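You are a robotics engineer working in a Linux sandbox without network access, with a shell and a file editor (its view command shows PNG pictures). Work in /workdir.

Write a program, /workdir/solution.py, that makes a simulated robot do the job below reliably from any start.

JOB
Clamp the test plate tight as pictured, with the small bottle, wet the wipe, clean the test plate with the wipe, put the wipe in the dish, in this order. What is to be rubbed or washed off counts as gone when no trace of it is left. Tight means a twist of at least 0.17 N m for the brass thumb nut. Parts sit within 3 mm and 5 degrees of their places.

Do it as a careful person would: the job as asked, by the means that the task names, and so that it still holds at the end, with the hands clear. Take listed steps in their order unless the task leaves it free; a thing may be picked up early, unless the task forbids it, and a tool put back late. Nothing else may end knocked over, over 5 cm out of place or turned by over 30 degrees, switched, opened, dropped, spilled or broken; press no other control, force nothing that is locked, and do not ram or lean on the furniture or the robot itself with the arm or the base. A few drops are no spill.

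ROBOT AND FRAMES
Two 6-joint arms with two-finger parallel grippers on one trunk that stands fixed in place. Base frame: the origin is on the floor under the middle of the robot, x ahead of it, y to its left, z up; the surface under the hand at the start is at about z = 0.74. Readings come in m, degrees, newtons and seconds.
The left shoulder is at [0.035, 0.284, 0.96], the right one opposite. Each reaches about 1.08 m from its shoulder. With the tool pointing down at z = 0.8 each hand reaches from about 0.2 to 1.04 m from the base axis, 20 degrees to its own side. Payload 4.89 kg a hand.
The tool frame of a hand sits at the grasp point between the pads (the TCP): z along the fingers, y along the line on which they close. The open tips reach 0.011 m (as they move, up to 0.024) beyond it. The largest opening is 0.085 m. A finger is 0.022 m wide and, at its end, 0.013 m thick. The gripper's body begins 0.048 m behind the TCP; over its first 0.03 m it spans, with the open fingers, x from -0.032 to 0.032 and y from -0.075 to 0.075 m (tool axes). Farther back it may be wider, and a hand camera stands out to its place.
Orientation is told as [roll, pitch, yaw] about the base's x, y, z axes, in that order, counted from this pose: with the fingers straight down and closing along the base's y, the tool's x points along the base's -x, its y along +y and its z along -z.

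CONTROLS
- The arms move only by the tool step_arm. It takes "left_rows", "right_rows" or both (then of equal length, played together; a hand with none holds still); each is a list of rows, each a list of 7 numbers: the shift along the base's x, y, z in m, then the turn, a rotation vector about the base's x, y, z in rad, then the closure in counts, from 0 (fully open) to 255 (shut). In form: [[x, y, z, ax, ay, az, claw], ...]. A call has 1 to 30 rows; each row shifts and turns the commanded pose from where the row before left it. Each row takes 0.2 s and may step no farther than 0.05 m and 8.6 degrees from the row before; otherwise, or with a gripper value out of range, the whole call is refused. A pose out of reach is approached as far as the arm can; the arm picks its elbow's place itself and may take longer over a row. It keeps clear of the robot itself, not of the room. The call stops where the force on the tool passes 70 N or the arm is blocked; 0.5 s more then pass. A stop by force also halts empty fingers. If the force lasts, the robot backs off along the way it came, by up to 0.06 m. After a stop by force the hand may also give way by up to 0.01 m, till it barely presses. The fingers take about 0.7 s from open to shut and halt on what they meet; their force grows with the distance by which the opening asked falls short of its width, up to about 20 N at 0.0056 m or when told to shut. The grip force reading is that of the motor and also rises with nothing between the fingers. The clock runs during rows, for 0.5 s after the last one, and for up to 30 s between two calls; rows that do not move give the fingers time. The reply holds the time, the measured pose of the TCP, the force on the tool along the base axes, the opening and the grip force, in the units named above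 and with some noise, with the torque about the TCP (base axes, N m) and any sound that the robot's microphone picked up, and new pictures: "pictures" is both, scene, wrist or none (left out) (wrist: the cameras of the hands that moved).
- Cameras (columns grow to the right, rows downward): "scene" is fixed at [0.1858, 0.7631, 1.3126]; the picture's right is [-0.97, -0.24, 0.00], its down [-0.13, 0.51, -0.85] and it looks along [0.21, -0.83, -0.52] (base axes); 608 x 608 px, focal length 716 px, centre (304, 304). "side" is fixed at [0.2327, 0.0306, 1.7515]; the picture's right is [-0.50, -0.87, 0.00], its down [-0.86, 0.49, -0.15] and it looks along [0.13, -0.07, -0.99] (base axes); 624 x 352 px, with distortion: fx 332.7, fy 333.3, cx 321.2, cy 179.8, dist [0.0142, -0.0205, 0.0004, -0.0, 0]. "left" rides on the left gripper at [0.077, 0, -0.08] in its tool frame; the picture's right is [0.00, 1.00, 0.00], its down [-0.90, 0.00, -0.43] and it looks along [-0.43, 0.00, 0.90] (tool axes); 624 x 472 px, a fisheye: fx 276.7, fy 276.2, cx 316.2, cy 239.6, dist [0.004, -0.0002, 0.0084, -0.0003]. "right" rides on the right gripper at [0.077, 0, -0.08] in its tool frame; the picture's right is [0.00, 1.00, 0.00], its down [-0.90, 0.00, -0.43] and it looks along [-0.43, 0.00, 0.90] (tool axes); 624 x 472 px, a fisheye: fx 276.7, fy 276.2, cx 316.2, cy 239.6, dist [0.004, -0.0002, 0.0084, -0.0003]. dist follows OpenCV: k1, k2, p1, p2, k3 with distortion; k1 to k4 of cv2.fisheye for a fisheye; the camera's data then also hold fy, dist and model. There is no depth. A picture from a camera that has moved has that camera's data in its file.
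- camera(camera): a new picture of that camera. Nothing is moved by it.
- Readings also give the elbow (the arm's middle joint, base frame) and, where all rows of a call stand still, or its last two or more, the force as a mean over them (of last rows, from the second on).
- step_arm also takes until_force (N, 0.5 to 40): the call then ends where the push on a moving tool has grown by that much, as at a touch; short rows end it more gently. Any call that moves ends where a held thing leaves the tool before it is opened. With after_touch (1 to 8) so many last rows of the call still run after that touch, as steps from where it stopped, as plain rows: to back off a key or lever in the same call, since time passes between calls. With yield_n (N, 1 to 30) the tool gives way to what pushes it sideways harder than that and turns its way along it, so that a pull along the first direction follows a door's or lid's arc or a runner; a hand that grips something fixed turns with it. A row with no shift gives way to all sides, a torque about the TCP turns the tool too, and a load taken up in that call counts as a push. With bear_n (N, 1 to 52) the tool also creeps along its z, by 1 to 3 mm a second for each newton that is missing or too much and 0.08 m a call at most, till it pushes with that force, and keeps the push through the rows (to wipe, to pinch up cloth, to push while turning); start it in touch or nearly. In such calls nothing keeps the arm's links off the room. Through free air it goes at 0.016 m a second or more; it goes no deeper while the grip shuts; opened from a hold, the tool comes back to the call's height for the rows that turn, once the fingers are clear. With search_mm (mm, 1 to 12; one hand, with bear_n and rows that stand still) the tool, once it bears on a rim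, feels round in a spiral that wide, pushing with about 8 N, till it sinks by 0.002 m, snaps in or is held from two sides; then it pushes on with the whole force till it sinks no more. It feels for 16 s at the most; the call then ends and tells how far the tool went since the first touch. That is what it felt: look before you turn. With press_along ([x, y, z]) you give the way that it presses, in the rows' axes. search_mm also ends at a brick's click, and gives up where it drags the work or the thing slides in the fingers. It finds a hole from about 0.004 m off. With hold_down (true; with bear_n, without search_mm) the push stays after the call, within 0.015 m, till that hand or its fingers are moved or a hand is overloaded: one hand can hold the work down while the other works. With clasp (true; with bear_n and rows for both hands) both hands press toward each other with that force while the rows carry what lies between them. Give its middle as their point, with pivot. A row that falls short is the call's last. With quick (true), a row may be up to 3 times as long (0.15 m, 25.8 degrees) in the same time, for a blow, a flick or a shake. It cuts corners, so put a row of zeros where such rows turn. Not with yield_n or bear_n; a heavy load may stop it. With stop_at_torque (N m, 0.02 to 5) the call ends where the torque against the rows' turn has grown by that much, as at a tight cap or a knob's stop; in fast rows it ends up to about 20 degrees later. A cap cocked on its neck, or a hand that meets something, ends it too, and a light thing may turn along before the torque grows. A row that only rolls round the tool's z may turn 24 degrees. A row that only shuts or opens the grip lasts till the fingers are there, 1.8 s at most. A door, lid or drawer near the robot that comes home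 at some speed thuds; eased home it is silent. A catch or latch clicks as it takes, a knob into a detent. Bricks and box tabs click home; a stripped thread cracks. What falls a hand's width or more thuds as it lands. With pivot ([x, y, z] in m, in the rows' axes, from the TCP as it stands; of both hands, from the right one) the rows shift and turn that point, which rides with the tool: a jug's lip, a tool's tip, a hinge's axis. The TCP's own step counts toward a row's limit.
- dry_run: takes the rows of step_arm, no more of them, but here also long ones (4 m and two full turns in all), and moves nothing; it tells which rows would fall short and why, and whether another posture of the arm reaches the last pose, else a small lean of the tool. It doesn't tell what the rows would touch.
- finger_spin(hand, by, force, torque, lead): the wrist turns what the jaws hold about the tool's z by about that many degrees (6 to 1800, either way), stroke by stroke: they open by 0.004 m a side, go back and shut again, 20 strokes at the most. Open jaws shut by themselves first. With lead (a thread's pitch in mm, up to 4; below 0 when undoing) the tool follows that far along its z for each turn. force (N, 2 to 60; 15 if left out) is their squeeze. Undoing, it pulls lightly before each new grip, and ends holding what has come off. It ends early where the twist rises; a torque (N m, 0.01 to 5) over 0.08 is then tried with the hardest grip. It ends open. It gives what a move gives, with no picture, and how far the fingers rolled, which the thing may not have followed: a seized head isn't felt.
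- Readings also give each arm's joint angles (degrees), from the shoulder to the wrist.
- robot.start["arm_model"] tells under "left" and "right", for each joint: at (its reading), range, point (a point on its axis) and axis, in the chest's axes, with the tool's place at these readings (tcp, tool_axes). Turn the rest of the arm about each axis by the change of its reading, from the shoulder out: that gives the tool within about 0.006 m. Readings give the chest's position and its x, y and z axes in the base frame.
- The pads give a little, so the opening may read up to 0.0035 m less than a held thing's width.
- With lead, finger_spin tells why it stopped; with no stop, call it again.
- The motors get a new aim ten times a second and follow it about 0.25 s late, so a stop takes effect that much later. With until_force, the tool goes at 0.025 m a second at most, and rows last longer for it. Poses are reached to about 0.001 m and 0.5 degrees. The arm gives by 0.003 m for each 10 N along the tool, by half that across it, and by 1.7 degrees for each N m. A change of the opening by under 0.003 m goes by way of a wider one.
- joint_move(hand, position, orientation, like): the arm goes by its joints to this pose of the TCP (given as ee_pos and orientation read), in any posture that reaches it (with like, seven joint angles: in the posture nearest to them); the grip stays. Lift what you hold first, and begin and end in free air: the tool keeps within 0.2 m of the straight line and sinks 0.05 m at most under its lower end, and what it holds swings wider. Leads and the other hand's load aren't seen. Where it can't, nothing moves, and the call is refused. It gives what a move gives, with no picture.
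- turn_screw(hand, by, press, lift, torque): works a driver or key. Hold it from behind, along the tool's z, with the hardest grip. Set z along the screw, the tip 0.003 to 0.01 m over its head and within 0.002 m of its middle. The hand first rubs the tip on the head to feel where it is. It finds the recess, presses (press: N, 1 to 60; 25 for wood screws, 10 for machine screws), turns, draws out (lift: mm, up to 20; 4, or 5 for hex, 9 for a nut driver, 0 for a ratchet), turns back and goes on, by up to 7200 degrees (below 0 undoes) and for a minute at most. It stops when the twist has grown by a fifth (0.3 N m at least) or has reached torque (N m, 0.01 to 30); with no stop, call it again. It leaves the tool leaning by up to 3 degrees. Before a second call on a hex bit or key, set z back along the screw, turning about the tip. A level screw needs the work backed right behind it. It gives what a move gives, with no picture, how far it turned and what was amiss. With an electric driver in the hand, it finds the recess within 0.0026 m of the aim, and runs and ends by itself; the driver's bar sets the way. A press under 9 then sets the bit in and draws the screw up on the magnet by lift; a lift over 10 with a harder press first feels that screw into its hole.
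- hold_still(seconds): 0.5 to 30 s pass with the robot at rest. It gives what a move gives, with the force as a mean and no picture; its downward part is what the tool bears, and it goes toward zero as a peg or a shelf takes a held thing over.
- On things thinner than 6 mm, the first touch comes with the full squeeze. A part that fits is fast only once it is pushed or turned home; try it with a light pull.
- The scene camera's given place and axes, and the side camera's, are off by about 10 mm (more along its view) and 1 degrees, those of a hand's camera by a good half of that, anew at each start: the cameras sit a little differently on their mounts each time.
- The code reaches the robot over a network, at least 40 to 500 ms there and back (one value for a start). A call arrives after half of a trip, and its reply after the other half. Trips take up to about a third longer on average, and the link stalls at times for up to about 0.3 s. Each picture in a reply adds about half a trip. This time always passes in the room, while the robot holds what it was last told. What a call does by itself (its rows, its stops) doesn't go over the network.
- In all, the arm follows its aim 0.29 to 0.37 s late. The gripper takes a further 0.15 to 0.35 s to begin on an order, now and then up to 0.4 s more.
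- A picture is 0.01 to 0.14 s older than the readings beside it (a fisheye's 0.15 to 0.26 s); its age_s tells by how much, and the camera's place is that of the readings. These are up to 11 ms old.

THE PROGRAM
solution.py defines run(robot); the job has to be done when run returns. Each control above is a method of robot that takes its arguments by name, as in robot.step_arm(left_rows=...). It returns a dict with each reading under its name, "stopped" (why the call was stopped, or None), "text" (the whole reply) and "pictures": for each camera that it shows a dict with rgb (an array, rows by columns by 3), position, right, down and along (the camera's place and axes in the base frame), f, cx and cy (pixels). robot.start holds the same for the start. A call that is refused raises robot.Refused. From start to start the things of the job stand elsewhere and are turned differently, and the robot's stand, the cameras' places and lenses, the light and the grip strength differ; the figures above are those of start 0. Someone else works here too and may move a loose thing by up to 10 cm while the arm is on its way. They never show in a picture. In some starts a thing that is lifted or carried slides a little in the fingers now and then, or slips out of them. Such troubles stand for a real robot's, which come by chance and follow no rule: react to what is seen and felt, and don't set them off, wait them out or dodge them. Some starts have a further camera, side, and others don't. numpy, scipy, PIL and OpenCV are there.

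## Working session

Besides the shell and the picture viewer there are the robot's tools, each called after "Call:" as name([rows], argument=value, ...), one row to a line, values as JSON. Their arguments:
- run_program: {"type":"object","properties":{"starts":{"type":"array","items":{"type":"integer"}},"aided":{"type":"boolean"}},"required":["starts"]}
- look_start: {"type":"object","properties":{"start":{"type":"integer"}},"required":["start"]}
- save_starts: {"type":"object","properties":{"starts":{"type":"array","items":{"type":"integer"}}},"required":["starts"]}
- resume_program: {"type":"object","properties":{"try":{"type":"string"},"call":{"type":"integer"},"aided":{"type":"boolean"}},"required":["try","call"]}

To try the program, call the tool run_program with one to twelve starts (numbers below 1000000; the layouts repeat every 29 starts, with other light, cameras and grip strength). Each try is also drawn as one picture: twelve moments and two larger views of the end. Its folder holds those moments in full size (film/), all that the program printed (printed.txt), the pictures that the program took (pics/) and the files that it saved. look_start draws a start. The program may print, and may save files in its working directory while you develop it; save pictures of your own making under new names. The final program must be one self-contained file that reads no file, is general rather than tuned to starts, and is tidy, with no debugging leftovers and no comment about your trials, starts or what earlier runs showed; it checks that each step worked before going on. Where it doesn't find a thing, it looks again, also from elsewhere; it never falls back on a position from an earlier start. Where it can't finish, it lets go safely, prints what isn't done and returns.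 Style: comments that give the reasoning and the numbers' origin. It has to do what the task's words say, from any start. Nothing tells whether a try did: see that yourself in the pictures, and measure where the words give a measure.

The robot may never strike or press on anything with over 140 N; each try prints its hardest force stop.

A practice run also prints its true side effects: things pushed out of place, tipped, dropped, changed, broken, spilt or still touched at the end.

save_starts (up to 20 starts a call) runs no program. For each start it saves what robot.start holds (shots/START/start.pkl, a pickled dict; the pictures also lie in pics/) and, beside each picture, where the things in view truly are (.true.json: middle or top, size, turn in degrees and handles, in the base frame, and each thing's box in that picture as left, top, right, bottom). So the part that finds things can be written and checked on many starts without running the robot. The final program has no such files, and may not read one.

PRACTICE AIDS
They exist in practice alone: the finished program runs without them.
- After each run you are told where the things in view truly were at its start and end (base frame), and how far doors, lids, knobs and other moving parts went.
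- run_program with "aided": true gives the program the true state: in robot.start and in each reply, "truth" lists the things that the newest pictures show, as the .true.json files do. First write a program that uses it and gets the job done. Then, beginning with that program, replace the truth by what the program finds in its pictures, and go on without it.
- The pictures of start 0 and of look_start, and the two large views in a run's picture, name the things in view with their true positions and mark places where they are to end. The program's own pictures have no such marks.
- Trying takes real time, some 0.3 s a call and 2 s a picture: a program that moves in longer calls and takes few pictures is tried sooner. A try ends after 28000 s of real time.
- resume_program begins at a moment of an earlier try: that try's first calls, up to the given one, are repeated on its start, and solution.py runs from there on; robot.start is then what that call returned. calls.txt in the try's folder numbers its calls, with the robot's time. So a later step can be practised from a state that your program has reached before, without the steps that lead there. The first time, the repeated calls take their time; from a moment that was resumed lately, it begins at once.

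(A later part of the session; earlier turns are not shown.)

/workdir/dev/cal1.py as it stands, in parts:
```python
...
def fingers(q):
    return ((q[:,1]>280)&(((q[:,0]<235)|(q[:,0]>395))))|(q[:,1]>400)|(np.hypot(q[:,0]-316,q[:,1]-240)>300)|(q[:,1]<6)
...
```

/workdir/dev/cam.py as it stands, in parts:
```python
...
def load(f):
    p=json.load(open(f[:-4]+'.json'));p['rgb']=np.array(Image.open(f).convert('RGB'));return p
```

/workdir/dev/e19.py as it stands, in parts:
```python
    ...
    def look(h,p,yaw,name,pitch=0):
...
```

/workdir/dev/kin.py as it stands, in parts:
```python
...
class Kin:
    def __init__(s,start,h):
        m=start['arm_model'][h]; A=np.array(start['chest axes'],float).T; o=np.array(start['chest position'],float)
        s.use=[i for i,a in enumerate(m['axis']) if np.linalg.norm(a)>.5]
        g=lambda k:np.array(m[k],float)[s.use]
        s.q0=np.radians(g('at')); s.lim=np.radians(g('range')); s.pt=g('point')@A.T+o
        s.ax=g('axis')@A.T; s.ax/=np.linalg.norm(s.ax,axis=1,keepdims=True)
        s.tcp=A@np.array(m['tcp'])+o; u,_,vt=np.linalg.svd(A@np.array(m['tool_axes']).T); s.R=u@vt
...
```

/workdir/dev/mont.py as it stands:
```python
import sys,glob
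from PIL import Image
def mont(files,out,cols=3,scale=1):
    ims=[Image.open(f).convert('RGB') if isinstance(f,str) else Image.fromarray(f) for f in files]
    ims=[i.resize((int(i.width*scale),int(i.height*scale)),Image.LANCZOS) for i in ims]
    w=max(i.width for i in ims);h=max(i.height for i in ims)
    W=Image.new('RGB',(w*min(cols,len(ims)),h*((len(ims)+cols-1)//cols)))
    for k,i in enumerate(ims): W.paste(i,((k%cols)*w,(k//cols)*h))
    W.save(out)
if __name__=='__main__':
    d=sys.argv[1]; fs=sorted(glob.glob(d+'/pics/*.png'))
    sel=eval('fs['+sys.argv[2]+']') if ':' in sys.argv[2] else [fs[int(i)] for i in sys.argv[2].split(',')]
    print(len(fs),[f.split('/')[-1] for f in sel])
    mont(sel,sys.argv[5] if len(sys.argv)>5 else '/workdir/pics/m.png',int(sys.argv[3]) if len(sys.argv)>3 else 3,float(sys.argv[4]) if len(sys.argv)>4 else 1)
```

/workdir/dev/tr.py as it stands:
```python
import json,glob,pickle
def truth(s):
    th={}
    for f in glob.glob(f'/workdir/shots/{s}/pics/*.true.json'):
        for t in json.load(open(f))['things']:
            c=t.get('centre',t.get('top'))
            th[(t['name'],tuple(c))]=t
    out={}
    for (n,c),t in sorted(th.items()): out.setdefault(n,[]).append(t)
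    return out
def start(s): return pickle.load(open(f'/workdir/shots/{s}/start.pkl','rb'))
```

View /workdir/pics/m.png

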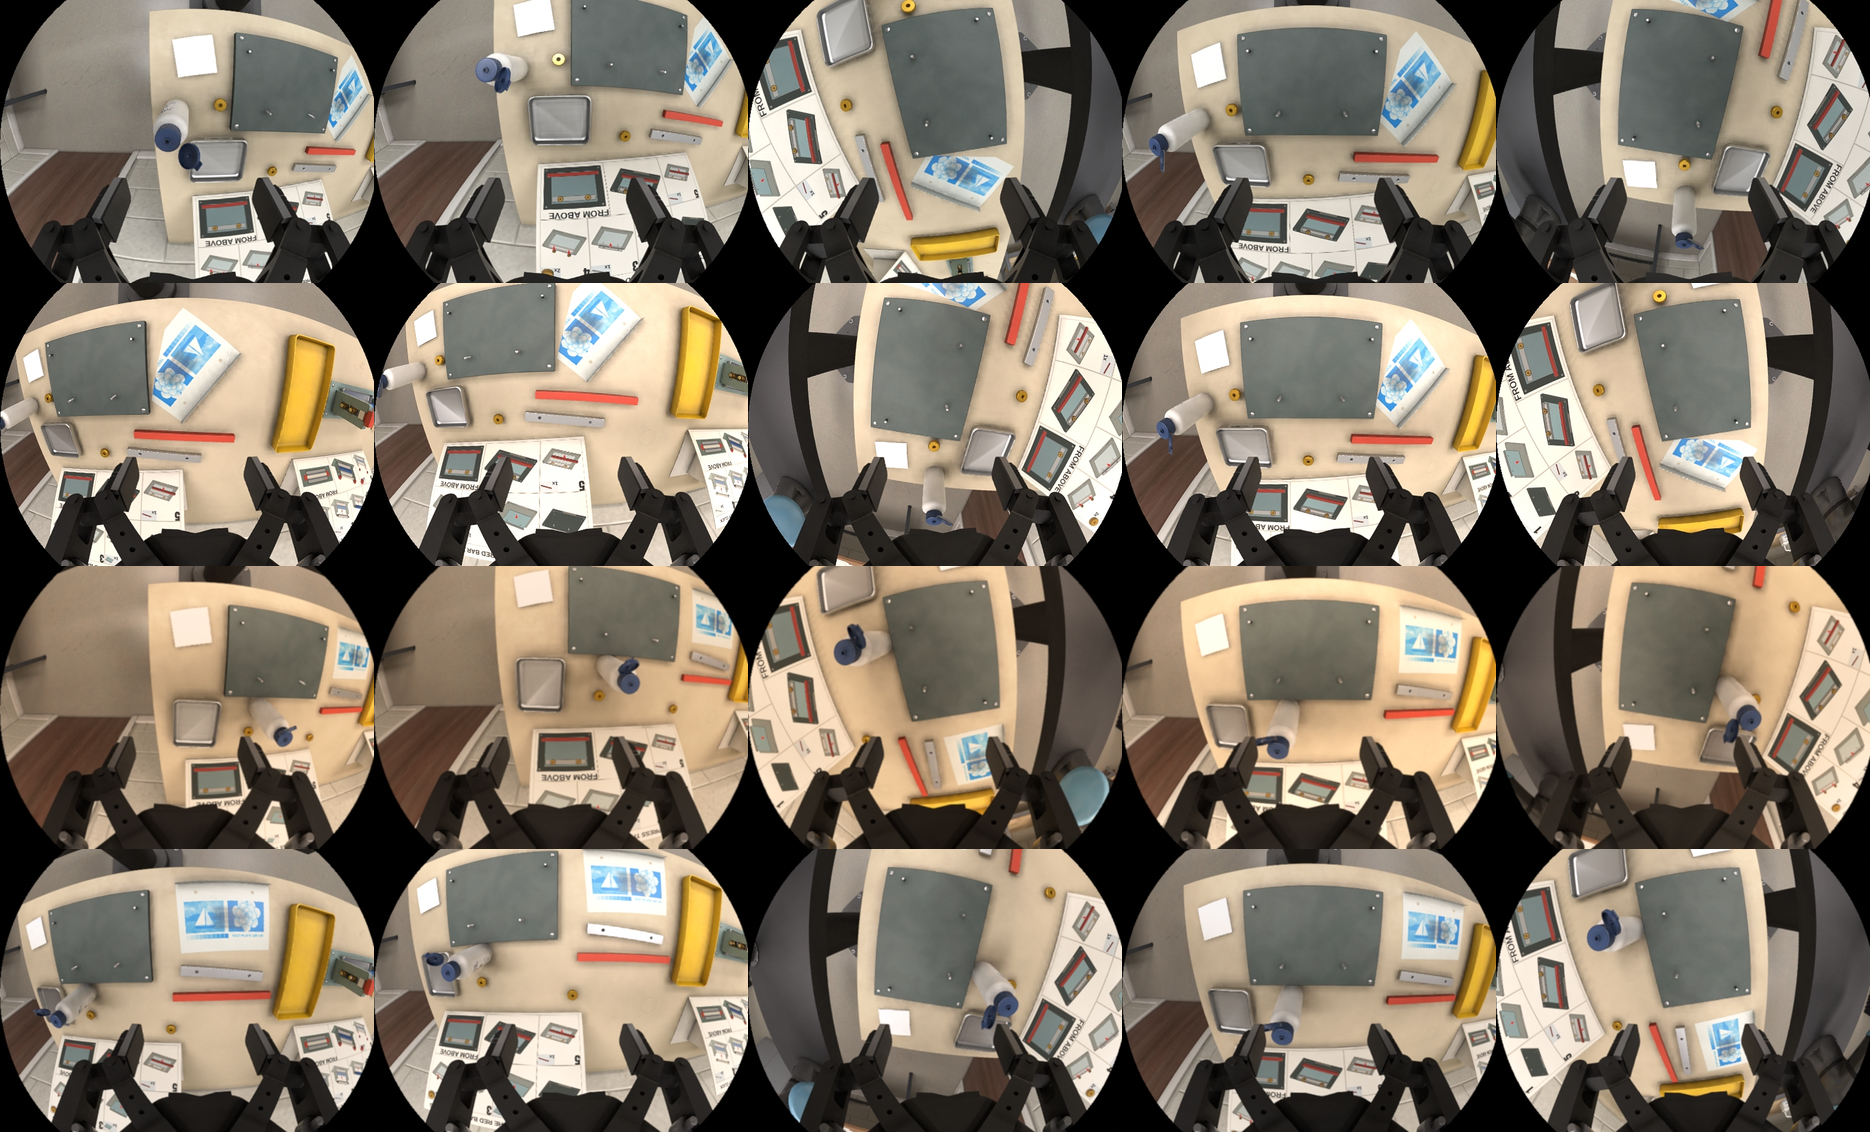

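```bash
cd /workdir && cat > src/a.py <<'E'
"""Clamp the test plate, wet the wipe, clean the plate and put the wipe in the dish.

The clamp base is fixed to the table.  It is the frame for the whole job and the target on
which both hand cameras are calibrated.  Loose things are found by colour in top views made
from several pictures, and measured by fitting their edges to close pictures, also in the hand.
Lengths are in m and angles in degrees.  The sizes of things were measured on the parts; those
of the gripper come from its description.
"""
import itertools

import cv2
import numpy as np
from scipy import ndimage
from scipy.spatial.transform import Rotation

TABLE = 0.74


class Trouble(Exception):
    """A step went wrong; it may be tried again after a new look."""


# ---------------------------------------------------------------- frames

def frame(x=0.0, y=0.0, z=0.0, yaw=0.0, pitch=0.0, roll=0.0):
    F = np.eye(4)
    F[:3, :3] = Rotation.from_euler("xyz", [roll, pitch, yaw], degrees=True).as_matrix()
    F[:3, 3] = x, y, z
    return F


def twist(v):
    """The frame of a shift v[:3] and a rotation vector v[3:] (rad)."""
    F = np.eye(4)
    F[:3, :3] = cv2.Rodrigues(np.array(v[3:], float))[0]
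    F[:3, 3] = v[:3]
    return F


def step_between(A, B):
    """Shift and rotation vector, in the robot's axes, that lead from frame A to frame B."""
    return np.r_[B[:3, 3] - A[:3, 3], Rotation.from_matrix(B[:3, :3] @ A[:3, :3].T).as_rotvec()]


def stepped(A, step):
    B = twist(step)
    B[:3, :3] = B[:3, :3] @ A[:3, :3]
    B[:3, 3] += A[:3, 3]
    return B


def place(F, points):
    return np.asarray(points, float) @ F[:3, :3].T + F[:3, 3]


def local(F, points):
    return (np.asarray(points, float) - F[:3, 3]) @ F[:3, :3]


def yaw_of(F):
    # Read from the y axis, which stays level however the frame is pitched.
    return np.degrees(np.arctan2(-F[0, 1], F[1, 1]))


def wrap(angle, period=360.0):
    return (angle + period / 2) % period - period / 2


def apart(A, B):
    return np.hypot(*(A[:2, 3] - B[:2, 3]))


def ramp(x, low, high):
    return np.clip((x - low) / (high - low), 0, 1)


# ---------------------------------------------------------------- the gripper's shape

def claw_for(opening):
    """Closure count that gives this opening (measured on the gripper)."""
    return int(round(np.interp(opening, [0, 0.018, 0.035, 0.052, 0.085], [255, 200, 150, 100, 0])))


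def tip_depth(opening):
    """How far the fingertips reach beyond the TCP; they swing forward as they shut."""
    return np.interp(opening, [0.025, 0.035, 0.052, 0.07, 0.085], [0.024, 0.0232, 0.0208, 0.0165, 0.011])


def gripper_balls(opening):
    """The gripper as balls (x, y, z, radius) in the hand frame.

    The hand frame sits at the TCP and is parallel to the robot's axes when the orientation
    reads zero: z leads back to the wrist, the fingers close along y, the camera is at -x.
    """
    tip, pad = -tip_depth(opening), opening / 2
    balls = [(0, 0, 0.078, 0.032), (0, 0, 0.105, 0.04), (0, 0, 0.135, 0.04), (0, 0, 0.17, 0.042),
             (-0.084, 0, 0.094, 0.026), (-0.055, 0, 0.112, 0.016), (0.048, 0, 0.115, 0.02)]
    for side in (-1, 1):
        balls += [(x, side * (pad + 0.0065), tip + z, 0.0065)
                  for x in (-0.005, 0.005) for z in (0.005, 0.014, 0.023, 0.032, 0.041)]
        balls += [(x, side * (pad + y), tip + z, 0.011)
                  for x in (-0.007, 0.007) for y, z in ((0.011, 0.054), (0.023, 0.054))]
        balls += [(0, side * (0.046 + pad / 4), 0.062, 0.018), (0, side * 0.046, 0.085, 0.018),
                  (0, side * (0.018 + pad / 2), tip + 0.074, 0.018)]
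    return np.array(balls)
E
cat > src/b.py <<'E'


# ---------------------------------------------------------------- pictures

class View:
    """A picture of a hand's fisheye camera."""

    def __init__(self, picture, hand, hand_frame, opening):
        self.rgb = picture["rgb"].astype(np.float32)
        self.hand, self.hand_frame, self.opening = hand, hand_frame, opening
        u, _, vt = np.linalg.svd(np.array([picture["right"], picture["down"], picture["along"]]).T)
        self.given = np.eye(4)
        self.given[:3, :3], self.given[:3, 3] = u @ vt, picture["position"]
        self.focal = np.array([picture["f"], picture["fy"]])
        self.centre = np.array([picture["cx"], picture["cy"]])
        self.dist = picture["dist"]
        self.table_colour = None

    @property
    def camera(self):
        return self.given @ self.hand.mount

    def project(self, points, camera=None):
        p = local(self.camera if camera is None else camera, points)
        r = np.hypot(p[..., 0], p[..., 1]) + 1e-12
        t = np.arctan2(r, p[..., 2])
        t = t * np.polyval([*self.dist[::-1], 1], t * t)
        return p[..., :2] * (t / r)[..., None] * self.focal + self.centre

    def free_pixels(self, margin=0.003):
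        """Mask of the pixels that are inside the lens circle and not hidden by the fingers."""
        rows, cols = self.rgb.shape[:2]
        mask = np.zeros((rows, cols), np.uint8)
        cv2.circle(mask, (cols // 2, rows // 2), int(0.48 * cols), 1, -1)
        mask[:4] = mask[-4:] = 0
        balls = gripper_balls(self.opening)
        balls = balls[balls[:, 2] < 0.09]
        centres = place(self.hand_frame, balls[:, :3])
        distance = np.linalg.norm(centres - self.camera[:3, 3], axis=1)
        for (u, v), r in zip(self.project(centres), (balls[:, 3] + margin) / distance * self.focal[0]):
            cv2.circle(mask, (int(u), int(v)), int(r + 1), 0, -1)
        return mask

    def sample(self, pixels, image=None):
        """Colours (or the values of another image) at an array of pixels."""
        grid = pixels.astype(np.float32).reshape(-1, pixels.shape[-2], 2)
        out = cv2.remap(self.rgb if image is None else image, grid, None, cv2.INTER_LINEAR)
        return out.reshape(pixels.shape[:-1] + out.shape[2:])

    def colours(self, points):
        """Colours at world points, divided by the table's, and which of the points are seen."""
        pixels = self.project(points)
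        return self.sample(pixels) / self.table_colour, self.sample(pixels, self.free_pixels()) > 0

    def balance(self, base):
        """Take the table's colour from the ground round the base, most of which is bare."""
        x, y = np.meshgrid(np.arange(-0.11, 0.26, 0.008), np.arange(-0.29, 0.42, 0.008))
        ground = np.stack([x, y, 0 * x], -1)[(abs(x) > 0.11) | (abs(y) > 0.145)]
        pixels = self.project(place(base, ground))
        rgb = self.sample(pixels)[self.sample(pixels, self.free_pixels()) > 0] + 1
        tint = rgb / rgb.mean(1, keepdims=True)
        if self.hand.tint is None:
            self.hand.tint = np.median(tint, 0)
        bare = np.abs(tint - self.hand.tint).max(1) < 0.04
        if bare.sum() > 40:
            self.hand.brightness = np.median(rgb[bare].mean(1))
        self.table_colour = (self.hand.tint * self.hand.brightness).astype(np.float32)


# ---------------------------------------------------------------- fitting edges

# Weights on the table-balanced (r, g, b) that are higher inside a thing than round it.
DARK, LIGHT = (-1 / 3, -1 / 3, -1 / 3), (1 / 3, 1 / 3, 1 / 3)
RED, BLUE, YELLOW = (1, -1, 0), (-1, 0, 1), (0.5, 0.5, -1)


def edge_points(xy, normal, z, colour, wall=0.0, fillet=0.0):
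    """Rows of: point on a top edge, level outward normal, colour weights, wall, fillet.

    Where the camera sees the wall under an edge, the outline is the wall's foot.  A wall of
    nan means that the edge is used only where it is the outline itself.
    """
    return np.array([[*p, z, *n, 0, *colour, wall, fillet] for p, n in zip(xy, normal)])


def rectangle(x0, x1, y0, y1, z, colour, spacing=0.004, **more):
    xy, normal = [], []
    for a, b, n in (((x0, y0), (x1, y0), (0, -1)), ((x0, y1), (x1, y1), (0, 1)),
                    ((x0, y0), (x0, y1), (-1, 0)), ((x1, y0), (x1, y1), (1, 0))):
        length = np.hypot(b[0] - a[0], b[1] - a[1])
        count, corner = max(10, int(length / spacing)), min(0.2, 0.008 / length)
        xy += [np.add(a, t * np.subtract(b, a)) for t in np.linspace(corner, 1 - corner, count)]
        normal += [n] * count
    return edge_points(xy, normal, z, colour, **more)


def circle(x, y, radius, z, colour, count=32, **more):
    turn = np.linspace(0, 2 * np.pi, count, endpoint=False)
    normal = np.stack([np.cos(turn), np.sin(turn)], 1)
    return edge_points(normal * radius + (x, y), normal, z, colour, **more)


def outline(edges, F, view, blockers):
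    """The edge points that this view should show, moved onto the outline (in the frame F)."""
    eye = local(F, view.camera[:3, 3])
    point, normal, wall, fillet = edges[:, :3].copy(), edges[:, 3:6], edges[:, 9], edges[:, 10]
    facing = ((eye - point) * normal).sum(1)
    point[:, 2] -= np.where(facing > 0, np.nan_to_num(wall), 0)
    # On a rounded edge the outline lies where the ray grazes the rounding.
    graze = np.cross(point - eye, np.cross([0, 0, 1], normal))
    graze *= np.sign((graze * normal).sum(1, keepdims=True)) / np.linalg.norm(graze, axis=1, keepdims=True)
    point += fillet[:, None] * (graze - normal - [0, 0, 1])
    world = place(F, point)
    seen = view.sample(view.project(world), view.free_pixels()) > 0
    seen &= ~(np.isnan(wall) & (facing > -0.01)) & ~hidden(world, view.camera[:3, 3], blockers)
    return point[seen], normal[seen], edges[seen, 6:9]


def hidden(points, eye, blockers):
    """Which points lie behind one of the blocks, each a frame, half sizes and a rounding."""
    out = np.zeros(len(points), bool)
    for F, half, radius in blockers:
        start, size = local(F, eye), np.add(half, radius + 0.001)
        ray = local(F, points) - start + 1e-12
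        a, b = (-size - start) / ray, (size - start) / ray
        out |= np.minimum(a, b).max(1) < np.minimum(np.maximum(a, b).min(1), 1)
    return out


def find_edges(view, F, point, normal, colour, reach):
    """Look across each edge point, up to reach to both sides, for the strongest colour step.

    Gives the pixels found, the pixel normals and which steps are clear enough to count.
    """
    pixel = view.project(place(F, point))
    along = view.project(place(F, point + 0.001 * np.cross([0, 0, 1], normal))) - pixel
    out = view.project(place(F, point + 0.001 * normal)) - pixel
    along /= np.linalg.norm(along, axis=1, keepdims=True)
    across = along[:, ::-1] * [1, -1]
    per_mm = (across * out).sum(1)
    across *= np.sign(per_mm)[:, None]
    window = np.clip(abs(per_mm) * reach * 1000, 1.5, 30)
    s = np.arange(-int(window.max()) - 5, int(window.max()) + 5.1, 0.5)
    line = pixel[:, None] + across[:, None] * s[:, None]
    rgb = sum(view.sample(line + side * along[:, None]) for side in (-1, 0, 1)) / 3 / view.table_colour
    profile = (rgb * colour[:, None]).sum(2)
    step, s = profile[:, :-4] - profile[:, 4:], s[2:-2]
    best = np.where(abs(s) <= window[:, None], step, -9).argmax(1)
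    near = best[:, None] + np.arange(-4, 5)
    values = np.take_along_axis(step, near, 1)
    peak = values[:, 4]
    weight = np.clip(values - 0.5 * peak[:, None], 0, None) + 1e-9
    shift = (weight * s[near]).sum(1) / weight.sum(1)
    clear = (peak > 0.05) & (peak >= values[:, 2:7].max(1))
    return pixel + across * shift[:, None], across, clear


def fit(edges, F, views, spread, reach=0.006, blockers=()):
    """Move the frame F till the edges lie on those in the views.

    spread tells how far F may be off along and about its own axes (m, rad; zero holds it).
    Six more entries let the mount of the views' camera be fitted too.  Gives the new frame
    and the share of the visible edge points that were found within a pixel of their place.
    """
    spread = np.r_[spread, np.zeros(12 - len(spread))]
    free, x = np.flatnonzero(spread), np.zeros(12)

    def misses(x, found):
        at, mount = F @ twist(x[:6]), twist(x[6:])
        return np.concatenate([((view.project(place(at, point), view.camera @ mount) - pixel) * across).sum(1)
                               for view, point, pixel, across in found])

    shown = [(view, *outline(edges, F, view, blockers)) for view in views]
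    shown = [item for item in shown if len(item[1])]
    total = sum(len(item[1]) for item in shown)
    mount_before = views[0].hand.mount
    for window in np.geomspace(reach, 0.0007, 5):
        views[0].hand.mount = mount_before @ twist(x[6:])
        found = []
        for view, point, normal, colour in shown:
            pixel, across, clear = find_edges(view, F @ twist(x[:6]), point, normal, colour, window)
            found.append((view, point[clear], pixel[clear], across[clear]))
        views[0].hand.mount = mount_before
        if sum(len(item[1]) for item in found) < 12:
            return F, 0.0
        for _ in range(4):
            # Gauss-Newton with Cauchy weights, so that stray edges count for little.
            miss = misses(x, found)
            J = np.stack([(misses(x + 1e-5 * np.eye(12)[i], found) - miss) / 1e-5 for i in free], 1)
            weight = 1 / (1 + (miss / max(0.4, 1.5 * np.median(abs(miss)))) ** 2)
            prior = 1 / spread[free] ** 2
            x[free] -= np.linalg.solve((J.T * weight) @ J + np.diag(prior), J.T @ (weight * miss) + prior * x[free])
    views[0].hand.mount = mount_before @ twist(x[6:])
    return F @ twist(x[:6]), (abs(misses(x, found)) < 1).sum() / total
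E
cat > dev/vt.py <<'E'
import sys,pickle,glob,time; sys.path.insert(0,'/workdir/dev')
from lay import base as truebase; from mont import mont; from tr import truth
for f in 'abc':
    if glob.glob(f'/workdir/src/{f}.py'): exec(open(f'/workdir/src/{f}.py').read())
class H:
    def __init__(s): s.mount=np.eye(4); s.tint=None; s.brightness=160.
STARTS=[0,1,5,7,11,14,16,21,25,27,15,20]
def loadviews(s):
    L=pickle.load(open(f'/workdir/runs/030_start{s}/log.pkl','rb')); hs={'left':H(),'right':H()}; out=[]
    for l in L:
        h=l['cam']; r=l['read']; ro,p,y=r[h+'_orientation']
        v=View(l['pic'],hs[h],frame(*r[h+'_ee_pos'],y,p,ro),r[h+'_opening']); v.name=l['name']; v.side=h; out.append(v)
    return out,hs
E
cat > dev/t1.py <<'E'
exec(open('/workdir/dev/vt.py').read())
fil=float(sys.argv[1]); grow=float(sys.argv[2]); zt=float(sys.argv[3])
E=rectangle(-.1-grow,.1+grow,-.135-grow,.135+grow,zt,DARK,wall=np.nan,fillet=fil)
ALL=[];LOW=[]
for s in STARTS:
    V,hs=loadviews(s); b,a=truebase(s); B0=frame(b[0]+.005,b[1]-.006,TABLE,a+1)
    for h in hs:
        vs=[v for v in V if v.side==h and v.name=='survey']
        for v in V:
            if v.side==h: v.balance(B0)
        t=time.time()
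        sp=[.05,.05,0,0,0,.2]+[.01]*3+[.02]*3
        B,q=fit(E,B0,vs,sp,reach=.025); B,q=fit(E,B,vs,sp,reach=.002)
        low=[fit(E,B,[v],[.01,.01,.01,0,0,.1],reach=.002) for v in V if v.side==h and v.name=='low']
        d=(B[:2,3]-b)*1e3; ALL.append([*d,yaw_of(B)-a]) if a==0 else 0
        LOW+=[[*local(B,l[0][:3,3])*1e3,yaw_of(l[0])-yaw_of(B)] for l in low]
        if len(sys.argv)>4: print(s,h,d.round(2),round(yaw_of(B)-a,3),round(q,2),(hs[h].mount[:3,3]*1e3).round(1),[((local(B,l[0][:3,3])*1e3).round(2).tolist(),round(l[1],2)) for l in low],round(time.time()-t,1))
print(np.mean(ALL,0).round(3),np.std(ALL,0).round(3),'low',np.mean(LOW,0).round(3),np.std(LOW,0).round(3))
E
python3 dev/t1.py .0025 0 .016 v
```

```text
0 left [ 1.24 -2.13] -0.064 0.99 [ 1.6 -5.9 -9. ] [([0.11, 0.18, -0.15], np.float64(0.97)), ([-0.09, 0.66, 0.0], np.float64(0.98)), ([-0.59, 0.68, 0.04], np.float64(0.97))] 0.5
0 right [ 1.17 -1.51] 0.017 0.98 [-0.7  1.   9. ] [([-0.05, -0.23, -0.39], np.float64(0.97)), ([0.28, 0.17, -0.41], np.float64(0.98)), ([0.01, 0.38, -0.34], np.float64(0.97))] 0.4
1 left [-0.89 -2.23] -0.097 1.0 [-2.5 -6.5 -0.5] [([0.49, 0.23, -0.18], np.float64(0.99)), ([0.0, 0.57, -0.19], np.float64(1.0)), ([-0.4, 0.53, -0.14], np.float64(1.0))] 0.5
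1 right [-0.32 -2.18] -0.016 1.0 [ 0.1 -4.5 -2.8] [([0.26, 0.26, -0.1], np.float64(0.99)), ([0.04, 0.06, -0.38], np.float64(1.0)), ([-0.04, 0.12, -0.51], np.float64(1.0))] 0.5
5 left [ 0.45 -1.95] -0.111 0.98 [-2.2 -0.7 -8.9] [([0.25, 0.34, -0.43], np.float64(0.96)), ([-0.08, 0.65, -0.18], np.float64(0.97)), ([-0.44, 0.53, -0.07], np.float64(0.99))] 0.4
5 right [ 0.83 -1.58] 0.08 0.99 [-1.   0.5 10.8] [([-0.04, 0.33, -0.28], np.float64(0.96)), ([-0.09, 0.33, -0.23], np.float64(0.97)), ([-0.41, 0.5, -0.3], np.float64(0.98))] 0.5
7 left [ 1.23 -1.74] -0.084 0.98 [ 0.9 -2.2  0.1] [([0.36, 0.39, -0.15], np.float64(0.88)), ([-0.12, 0.67, -0.31], np.float64(0.97)), ([-0.22, 0.49, -0.36], np.float64(0.96))] 0.5
7 right [ 1.11 -1.15] 0.007 0.98 [ 4.2  0.8 -4.3] [([0.02, 0.16, -0.13], np.float64(0.88)), ([0.18, 0.24, -0.49], np.float64(0.97)), ([-0.13, 0.41, -0.57], np.float64(0.96))] 0.5
11 left [0.87 0.51] -0.139 1.0 [-1.7 -3.1 -7. ] [([-0.16, 0.62, -0.36], np.float64(1.0)), ([0.19, 0.12, -0.17], np.float64(1.0)), ([-0.56, 0.54, -0.19], np.float64(1.0))] 0.4
11 right [ 0.6  -0.07] 0.074 1.0 [-0.6 -0.5  6.9] [([-0.12, -0.34, -0.57], np.float64(1.0)), ([-0.08, 0.49, -0.17], np.float64(1.0)), ([-0.78, 0.65, -0.08], np.float64(1.0))] 0.6
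14 left [-1.51 -0.2 ] -0.095 1.0 [ 0.7 -2.7  0.9] [([0.4, 0.18, -0.22], np.float64(1.0)), ([0.28, 0.41, -0.4], np.float64(1.0)), ([-0.16, 0.67, -0.16], np.float64(1.0))] 0.4
14 right [-1.47 -0.66] 0.035 1.0 [-2.3  0.5 -8.9] [([0.3, 0.5, -0.04], np.float64(1.0)), ([-0.22, 0.61, -0.29], np.float64(1.0)), ([-0.16, 0.32, -0.32], np.float64(1.0))] 0.4
16 left [-0.93 -0.96] -0.183 1.0 [-3.2 -0.9 -2.1] [([0.1, 0.05, -0.15], np.float64(0.97)), ([0.07, 0.14, -0.37], np.float64(1.0)), ([-0.46, 0.17, -0.24], np.float64(1.0))] 0.4
16 right [-0.42 -1.19] -0.118 1.0 [-2.3  4.8 19.6] [([-0.37, -0.03, -0.21], np.float64(0.98)), ([-0.22, 0.4, -0.05], np.float64(1.0)), ([-0.49, 0.23, -0.12], np.float64(1.0))] 0.4
21 left [-1.53  0.03] -0.077 0.97 [-2.2  4.2  3.9] [([0.13, -0.01, -0.42], np.float64(0.98)), ([0.01, 0.67, -0.4], np.float64(0.97)), ([-0.21, 0.5, -0.18], np.float64(0.96))] 0.4
21 right [-1.38 -0.43] -0.013 0.98 [ 0.3 -2.6  6.2] [([-0.26, 0.5, -0.22], np.float64(0.96)), ([-0.06, 0.03, -0.33], np.float64(0.97)), ([-0.24, 0.04, -0.61], np.float64(0.96))] 0.4
25 left [ 0.54 -1.89] -0.045 0.98 [ -4.5  -2.4 -14.4] [] 0.3
25 right [ 0.91 -1.39] -0.116 0.96 [  1.4   0.1 -13.7] [] 0.3
27 left [ 0.03 -2.31] -0.051 0.95 [-0.6 -2.8  9.8] [([0.25, 0.14, -0.26], np.float64(0.9)), ([-0.09, 0.61, -0.36], np.float64(0.99)), ([-0.38, 0.1, -0.35], np.float64(0.95))] 0.4
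27 right [ 0.55 -2.05] -0.031 0.98 [-4.5 -0.1 -1.6] [([-0.3, 0.45, -0.1], np.float64(0.96)), ([-0.09, 0.25, -0.29], np.float64(0.98)), ([-0.15, 0.43, -0.41], np.float64(0.97))] 0.4
15 left [ 0.6  -2.49] 0.038 1.0 [2.4 0.9 8.6] [([0.2, 0.4, -0.36], np.float64(1.0)), ([-0.25, 0.54, -0.49], np.float64(0.99)), ([-0.44, 0.19, -0.5], np.float64(0.99))] 0.4
15 right [ 1.09 -1.9 ] -0.085 0.99 [-0.2 -5.5 -4.9] [([-0.61, 0.31, 0.11], np.float64(1.0)), ([-0.23, 0.04, -0.03], np.float64(0.98)), ([-0.01, 0.26, -0.55], np.float64(1.0))] 0.4
20 left [-0.82 -1.56] -0.031 0.96 [ 7.9 -0.3  8.5] [([0.16, 0.32, -0.1], np.float64(0.89)), ([-0.03, 0.55, -0.14], np.float64(0.96)), ([-0.53, 0.36, -0.23], np.float64(0.92))] 0.4
20 right [-0.47 -1.77] 0.032 0.98 [ 1.5 -6.2 -6. ] [([0.32, 0.41, -0.16], np.float64(0.93)), ([-0.0, 0.49, -0.11], np.float64(0.97)), ([-0.06, 0.44, -0.44], np.float64(0.94))] 0.4
[ 0.484 -1.632 -0.035] [0.675 0.741 0.064] low [-0.091  0.339 -0.261  0.015] [0.27  0.226 0.16  0.03 ]
```

```bash
cd /workdir && cat > dev/t2.py <<'E'
exec(open('/workdir/dev/vt.py').read())
from scipy.optimize import least_squares
E=rectangle(-.1,.1,-.135,.135,.016,DARK,wall=np.nan,fillet=.0025)
R=[]
for s in STARTS:
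    if s==25: continue
    V,hs=loadviews(s); b,a=truebase(s); B0=frame(b[0],b[1],TABLE,a)
    for h in hs:
        vs=[v for v in V if v.side==h and v.name!='over']
        for v in vs: v.balance(B0)
        sp=[.05,.05,0,0,0,.2]+[.01]*3+[.02]*3
        B,q=fit(E,B0,[v for v in vs if v.name=='survey'],sp,reach=.025); B,q=fit(E,B,vs,sp,reach=.002)
        ob=[]
        for v in vs:
            p,n,c=outline(E,B,v,()); px,ac,ok=find_edges(v,B,p,n,c,.001)
            p0=p.copy(); 
            eye=local(B,v.camera[:3,3]); g=np.cross(p-eye,np.cross([0,0,1],n)); g*=np.sign((g*n).sum(1,keepdims=True))/np.linalg.norm(g,axis=1,keepdims=True)
            ob.append((v,p[ok],n[ok],(g-n-[0,0,1])[ok],px[ok],ac[ok]))
        names='x y yaw mx my mz rx ry rz hx hy z fil bias f cx cy k1'.split()
        def res(x):
            F=B@twist([x[0]*1e-3,x[1]*1e-3,0,0,0,x[2]*1e-3]); M=twist(x[3:9]*1e-3); r=[]
            for v,p,n,g,px,ac in ob:
                P=p+n*[x[9],x[10],0]*1e-3+[0,0,x[11]*1e-3]+g*x[12]*1e-3
                q=v.project(place(F,P),v.camera@M)-v.centre; t2=((q/v.focal)**2).sum(1,keepdims=True)
                q=q*(1+x[14]*1e-3+x[17]*1e-3*t2)+v.centre+x[15:17]
                r.append(((q-px)*ac).sum(1)+x[13])
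            return np.concatenate(r)
        use=list(range(9))+[names.index(k) for k in sys.argv[1].split()]
        def r2(y): x=np.zeros(18); x[use]=y; return res(x)
        o=least_squares(r2,np.zeros(len(use)),loss='cauchy',f_scale=.3); x=np.zeros(18); x[use]=o.x
        F=B@twist([x[0]*1e-3,x[1]*1e-3,0,0,0,x[2]*1e-3])
        row=[*(F[:2,3]-b)*1e3,yaw_of(F)-a,np.median(abs(o.fun)),*o.x[9:]]; R.append(row)
        if len(sys.argv)>2: print(s,h,np.round(row,2))
R=np.array(R); print(sys.argv[1],'| mean',R.mean(0).round(3)[3:],'sd',R.std(0).round(3)[4:],'L-R mean',(R[::2]-R[1::2]).mean(0)[:3].round(2),'sd',(R[::2]-R[1::2]).std(0)[:3].round(2))
E
for a in "" "hx hy z fil" "hx hy z fil bias" "hx hy z fil cx cy" "hx hy z fil f" ; do python3 dev/t2.py "$a"; done; python3 dev/t2.py "hx hy z fil bias f cx cy k1" v
```

```text
 | mean [0.14] sd [] L-R mean [-0.22  0.01 -0.1 ] sd [0.32 0.4  0.08]
hx hy z fil | mean [ 0.112  0.363  0.389 45.981  0.739] sd [ 0.163  0.21  38.248  1.214] L-R mean [-0.2   0.03 -0.06] sd [0.33 0.44 0.07]
hx hy z fil bias | mean [ 0.108  0.517  0.565 46.804  1.004 -0.102] sd [ 0.338  0.402 39.386  1.263  0.201] L-R mean [-0.21  0.01 -0.05] sd [0.29 0.44 0.08]
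hx hy z fil cx cy | mean [ 0.109  0.359  0.383 48.096  0.707 -0.405 -0.128] sd [ 0.158  0.196 37.949  1.169  0.555  0.746] L-R mean [-0.22  0.02 -0.07] sd [0.31 0.44 0.09]
hx hy z fil f | mean [ 0.107  0.404  0.448 46.377  0.974 -0.686] sd [ 0.164  0.219 39.099  1.2    1.303] L-R mean [-0.21  0.01 -0.04] sd [0.3  0.44 0.08]
0 left [ 9.500e-01 -2.050e+00 -6.000e-02  1.000e-01  6.600e-01  7.800e-01
  6.068e+01  2.300e+00 -1.600e-01 -7.200e-01  8.700e-01 -4.000e-01
 -1.140e+00]
0 right [ 1.07 -1.49  0.02  0.1   0.16  0.15  7.61  0.76  0.17 -0.2  -0.9  -0.88
 -0.75]
1 left [-0.94 -2.14 -0.12  0.09  0.3   0.4   7.14  1.18  0.07 -0.06  0.04 -1.21
 -2.54]
1 right [-0.32 -2.19 -0.06  0.1  -0.3  -0.29  5.22  0.16  0.45 -0.33  0.39  0.89
 -1.37]
5 left [ 0.28 -1.77 -0.12  0.1  -0.07 -0.05 33.2  -0.38  0.24 -1.84  0.11 -0.67
 -1.81]
5 right [ 0.63 -1.52  0.07  0.1   0.83  0.85 60.1   0.64 -0.44  2.79 -1.19  0.57
 -0.1 ]
7 left [ 1.180e+00 -1.650e+00 -4.000e-02  9.000e-02  5.600e-01  7.000e-01
  9.057e+01  1.470e+00 -6.000e-02 -2.100e-01  1.600e-01  1.400e-01
 -1.030e+00]
7 right [ 1.03 -1.09  0.03  0.1   0.37  0.34 11.32  0.13 -0.11  3.5  -0.42  0.26
 -0.95]
11 left [ 3.800e-01  3.900e-01 -2.000e-02  1.100e-01  4.100e-01  5.600e-01
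  8.058e+01  8.200e-01  9.000e-02 -3.210e+00  1.900e-01 -6.700e-01
 -2.000e+00]
11 right [-6.000e-02 -3.200e-01  8.000e-02  1.200e-01 -2.000e-02 -1.000e-01
  1.223e+02 -1.280e+00  5.000e-02 -8.300e-01 -1.080e+00 -1.700e-01
  4.000e-02]
14 left [-1.5  -0.13 -0.11  0.09  0.25  0.27  0.22  1.68  0.14  0.44 -0.38 -1.1
 -2.75]
14 right [-1.35 -0.57 -0.05  0.11  0.52  0.56 29.97  0.69 -0.15  1.94 -1.5   1.43
 -0.86]
16 left [-1.1  -0.89 -0.16  0.08 -0.92 -1.01 41.43 -0.55  0.99 -5.08 -0.46 -1.34
 -1.54]
16 right [-6.900e-01 -1.040e+00 -1.100e-01  1.100e-01  5.400e-01  6.200e-01
  6.513e+01  2.040e+00  3.000e-02 -2.330e+00  1.300e-01 -7.700e-01
 -3.300e-01]
21 left [-1.6100e+00  2.2000e-01  5.0000e-02  9.0000e-02  5.8000e-01  6.7000e-01
  1.0739e+02  1.1000e-01 -2.2000e-01  1.8000e-01 -3.1000e-01 -5.0000e-01
 -6.1000e-01]
21 right [-1.530e+00 -3.400e-01  1.000e-02  1.000e-01  7.200e-01  8.000e-01
  2.089e+01  2.300e-01 -3.400e-01  2.260e+00 -1.000e+00 -1.500e-01
 -2.500e-01]
27 left [-1.100e-01 -2.210e+00 -3.000e-02  9.000e-02  3.800e-01  4.000e-01
  1.026e+02  8.700e-01  1.100e-01 -1.330e+00  1.300e-01  7.400e-01
 -2.900e-01]
27 right [ 3.70e-01 -2.00e+00 -2.00e-02  1.10e-01  1.33e+00  1.41e+00  2.64e+01
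  2.58e+00 -6.20e-01  4.00e+00 -7.70e-01  4.30e-01 -8.20e-01]
15 left [ 0.51 -2.42  0.07  0.09  0.68  0.77 28.63  0.43 -0.18  0.97 -0.61  0.4
 -0.78]
15 right [ 8.700e-01 -2.070e+00 -5.000e-02  1.200e-01  1.480e+00  1.700e+00
  6.062e+01  4.390e+00 -5.300e-01  2.220e+00  1.030e+00 -5.200e-01
 -1.810e+00]
20 left [-9.20e-01 -1.49e+00 -1.00e-02  1.00e-01  3.70e-01  4.20e-01  7.65e+01
  7.60e-01  0.00e+00 -6.60e-01  1.50e-01 -3.00e-02 -1.11e+00]
20 right [-0.49 -1.66  0.    0.09  0.84  0.85 24.3   2.22 -0.3   3.31 -0.8   0.59
 -1.14]
hx hy z fil bias f cx cy k1 | mean [ 1.000e-01  4.390e-01  4.920e-01  4.831e+01  9.660e-01 -3.500e-02
  2.180e-01 -2.830e-01 -1.350e-01 -1.088e+00] sd [ 0.497  0.549 35.648  1.207  0.338  2.23   0.648  0.725  0.733] L-R mean [-0.22  0.01 -0.04] sd [0.3  0.42 0.07]
```

```bash
cd /workdir && for a in "fil" "hx hy" "bias" "fil bias" "fil k1" "fil bias k1"; do python3 dev/t2.py "$a"; done; for p in ".0015 0" ".002 0" ".003 .00033"; do python3 dev/t1.py $p .016; done
```

```text
fil | mean [ 0.128 -1.489] sd [0.502] L-R mean [-0.21 -0.   -0.06] sd [0.31 0.4  0.07]
hx hy | mean [0.122 0.277 0.287] sd [0.062 0.092] L-R mean [-0.2  -0.02 -0.07] sd [0.31 0.42 0.08]
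bias | mean [0.127 0.186] sd [0.057] L-R mean [-0.21 -0.01 -0.09] sd [0.31 0.41 0.07]
fil bias | mean [ 0.125 -0.519  0.148] sd [0.841 0.093] L-R mean [-0.2  -0.01 -0.09] sd [0.31 0.41 0.07]
fil k1 | mean [ 0.121 -1.51  -0.805] sd [0.496 1.049] L-R mean [-0.2  -0.02 -0.04] sd [0.31 0.39 0.07]
fil bias k1 | mean [ 0.114 -0.066  0.226 -1.65 ] sd [0.763 0.063 1.03 ] L-R mean [-0.19 -0.04 -0.06] sd [0.3  0.4  0.06]
[ 0.473 -1.633 -0.034] [0.675 0.74  0.062] low [-0.049  0.247 -0.111  0.013] [0.248 0.293 0.149 0.03 ]
[ 0.479 -1.632 -0.034] [0.675 0.74  0.063] low [-0.069  0.294 -0.186  0.014] [0.258 0.245 0.153 0.03 ]
[ 0.429 -1.635 -0.03 ] [0.675 0.74  0.06 ] low [0.011 0.239 0.068 0.011] [0.254 0.253 0.151 0.028]
```

```bash
cd /workdir && cat > dev/t3.py <<'E'
exec(open('/workdir/dev/vt.py').read())
E=rectangle(-.1003,.1003,-.1353,.1353,.016,DARK,wall=np.nan,fillet=.0025)
def prep(s):
    V,hs=loadviews(s); b,a=truebase(s); B0=frame(b[0],b[1],TABLE,a)
    for h in hs:
        vs=[v for v in V if v.side==h and v.name=='survey']
        for v in vs+[v for v in V if v.side==h]: v.balance(B0)
        sp=[.05,.05,0,0,0,.2]+[.01]*3+[.02]*3
        B,q=fit(E,B0,vs,sp,reach=.025); B,q=fit(E,B,vs,sp,reach=.002)
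    return V,hs,B
if __name__=='__main__':
  ims=[]
  for s in map(int,sys.argv[1].split(',')):
    V,hs,B=prep(s)
    x,y=np.meshgrid(np.arange(.40,-.16,-.002),np.arange(.55,-.45,-.002),indexing='ij'); P=place(B,np.stack([x,y,0*x+.01],-1))
    st=[]
    for v in V:
        if v.name=='survey':
            c,ok=v.colours(P); c[~ok]=np.nan; st.append(c)
    st=np.array(st); m=st.mean(-1,keepdims=True); c=st/(m+.02)
    md=lambda a:np.nan_to_num(np.nanmedian(a,0))
    ims.append(np.clip(md(st)*170,0,255).astype(np.uint8))
    f=np.stack([md(c[...,0]-c[...,1]),md((c[...,0]+c[...,1])/2-c[...,2]),md(c[...,2]-c[...,0])*2],-1)
    ims.append(np.clip(f*255,0,255).astype(np.uint8))
  mont(ims,'/workdir/pics/m.png',4,.95)
E
python3 dev/t3.py 0,5,11,25,16,27,7,21 2>&1 | grep -v -i warn | head
```

```text
(no output)
```

View /workdir/pics/m.png

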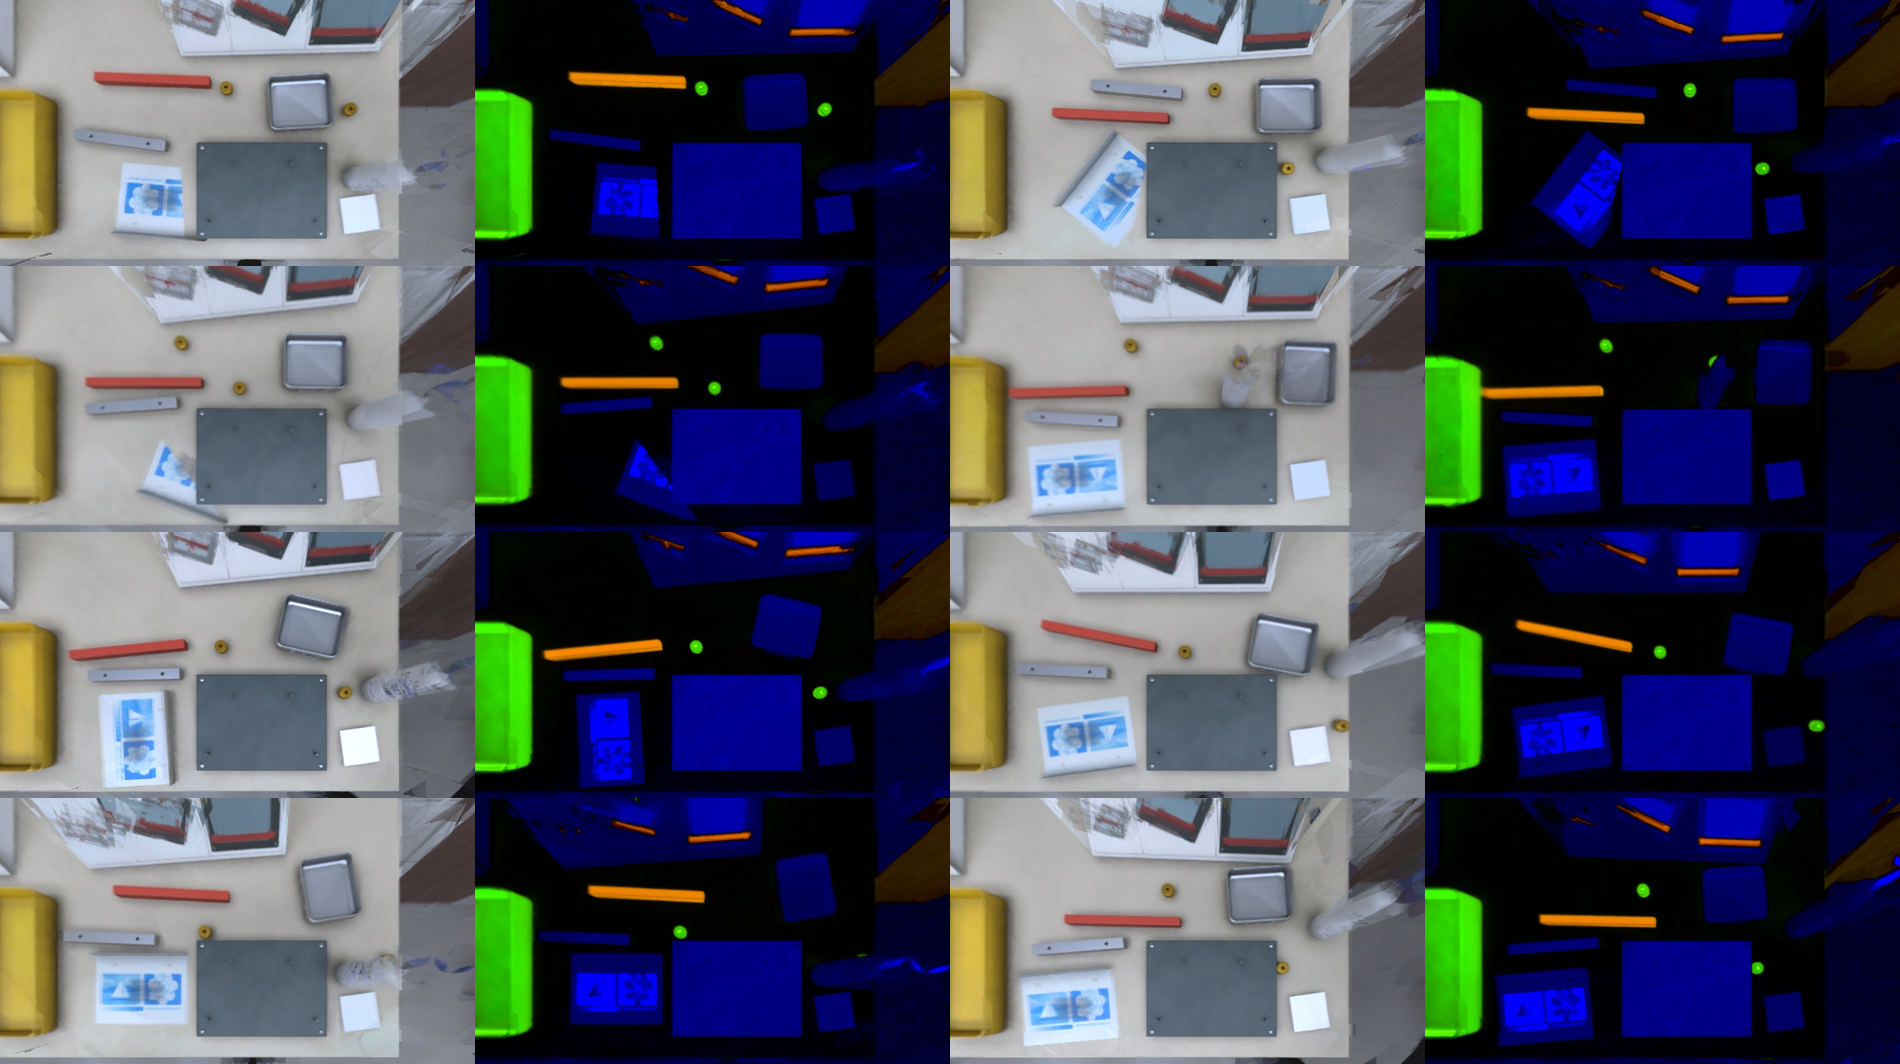

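```bash
cd /workdir && cat > dev/t4.py <<'E'
__name__='x'; exec(open('/workdir/dev/t3.py').read())
from PIL import Image
SH=rectangle(-.1,.1,-.075,.075,.0006,BLUE); SH=SH[SH[:,4]<.5]
HO=np.r_[circle(-.06,.054,.0036,.0006,(1,0,-1)),circle(.06,.054,.0036,.0006,(1,0,-1))]
acc=0;n=0
u,v=np.meshgrid(np.arange(-.11,.11,.0002)+.0001,np.arange(.085,-.085,-.0002)-.0001)
for s in (1,7,14,16,21,27,20,25):
    V,hs,B=prep(s); t=truth(s)['test plate'][0]; F=frame(*t['centre'][:2],TABLE,t['yaw'])
    vs=[w for w in V if w.side=='left' and w.name!='over']
    F2,q=fit(np.r_[SH,HO],F,vs,[.01,.01,0,0,0,.1],reach=.004); print(s,(local(F,F2[:3,3])*1e3).round(2),round(wrap(yaw_of(F2)-t['yaw']),2),q)
    for w in vs:
        d=np.linalg.norm(w.camera[:3,3]-F[:3,3])
        if d<.36:
            c,ok=w.colours(place(F2,np.stack([u,v,0*u+.0006],-1))); acc=acc+c*ok[...,None]; n=n+ok[...,None]
im=acc/n; np.save('/tmp/plate.npy',im)
im=np.clip(im*170,0,255).astype(np.uint8)
for k in range(-100,101,10):
    cv2.line(im,(550+k*5,0),(550+k*5,12),(255,0,0)); cv2.putText(im,str(k),(540+k*5,26),0,.4,(255,0,0)); cv2.line(im,(0,425-k*5),(12,425-k*5),(255,0,0)); cv2.putText(im,str(k),(14,430-k*5),0,.4,(255,0,0))
Image.fromarray(im).save('/workdir/pics/m.png')
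E
python3 dev/t4.py
```

```text
1 [ 1.07 -0.52  0.  ] -0.48 0.983218163869694
7 [0.64 1.64 0.  ] -0.32 0.9595687331536388
14 [ 0.82 -0.39  0.  ] -0.01 0.9809976247030879
16 [-0.18  0.93  0.  ] 0.22 0.8682824025289779
21 [-0.07 -0.94  0.  ] 0.06 0.9896907216494846
27 [-1.25  0.39  0.  ] -0.33 0.9875130072840791
20 [0.83 1.22 0.  ] -0.08 0.8957894736842106
25 [-1.25  0.01  0.  ] -0.34 0.9809663250366032
```

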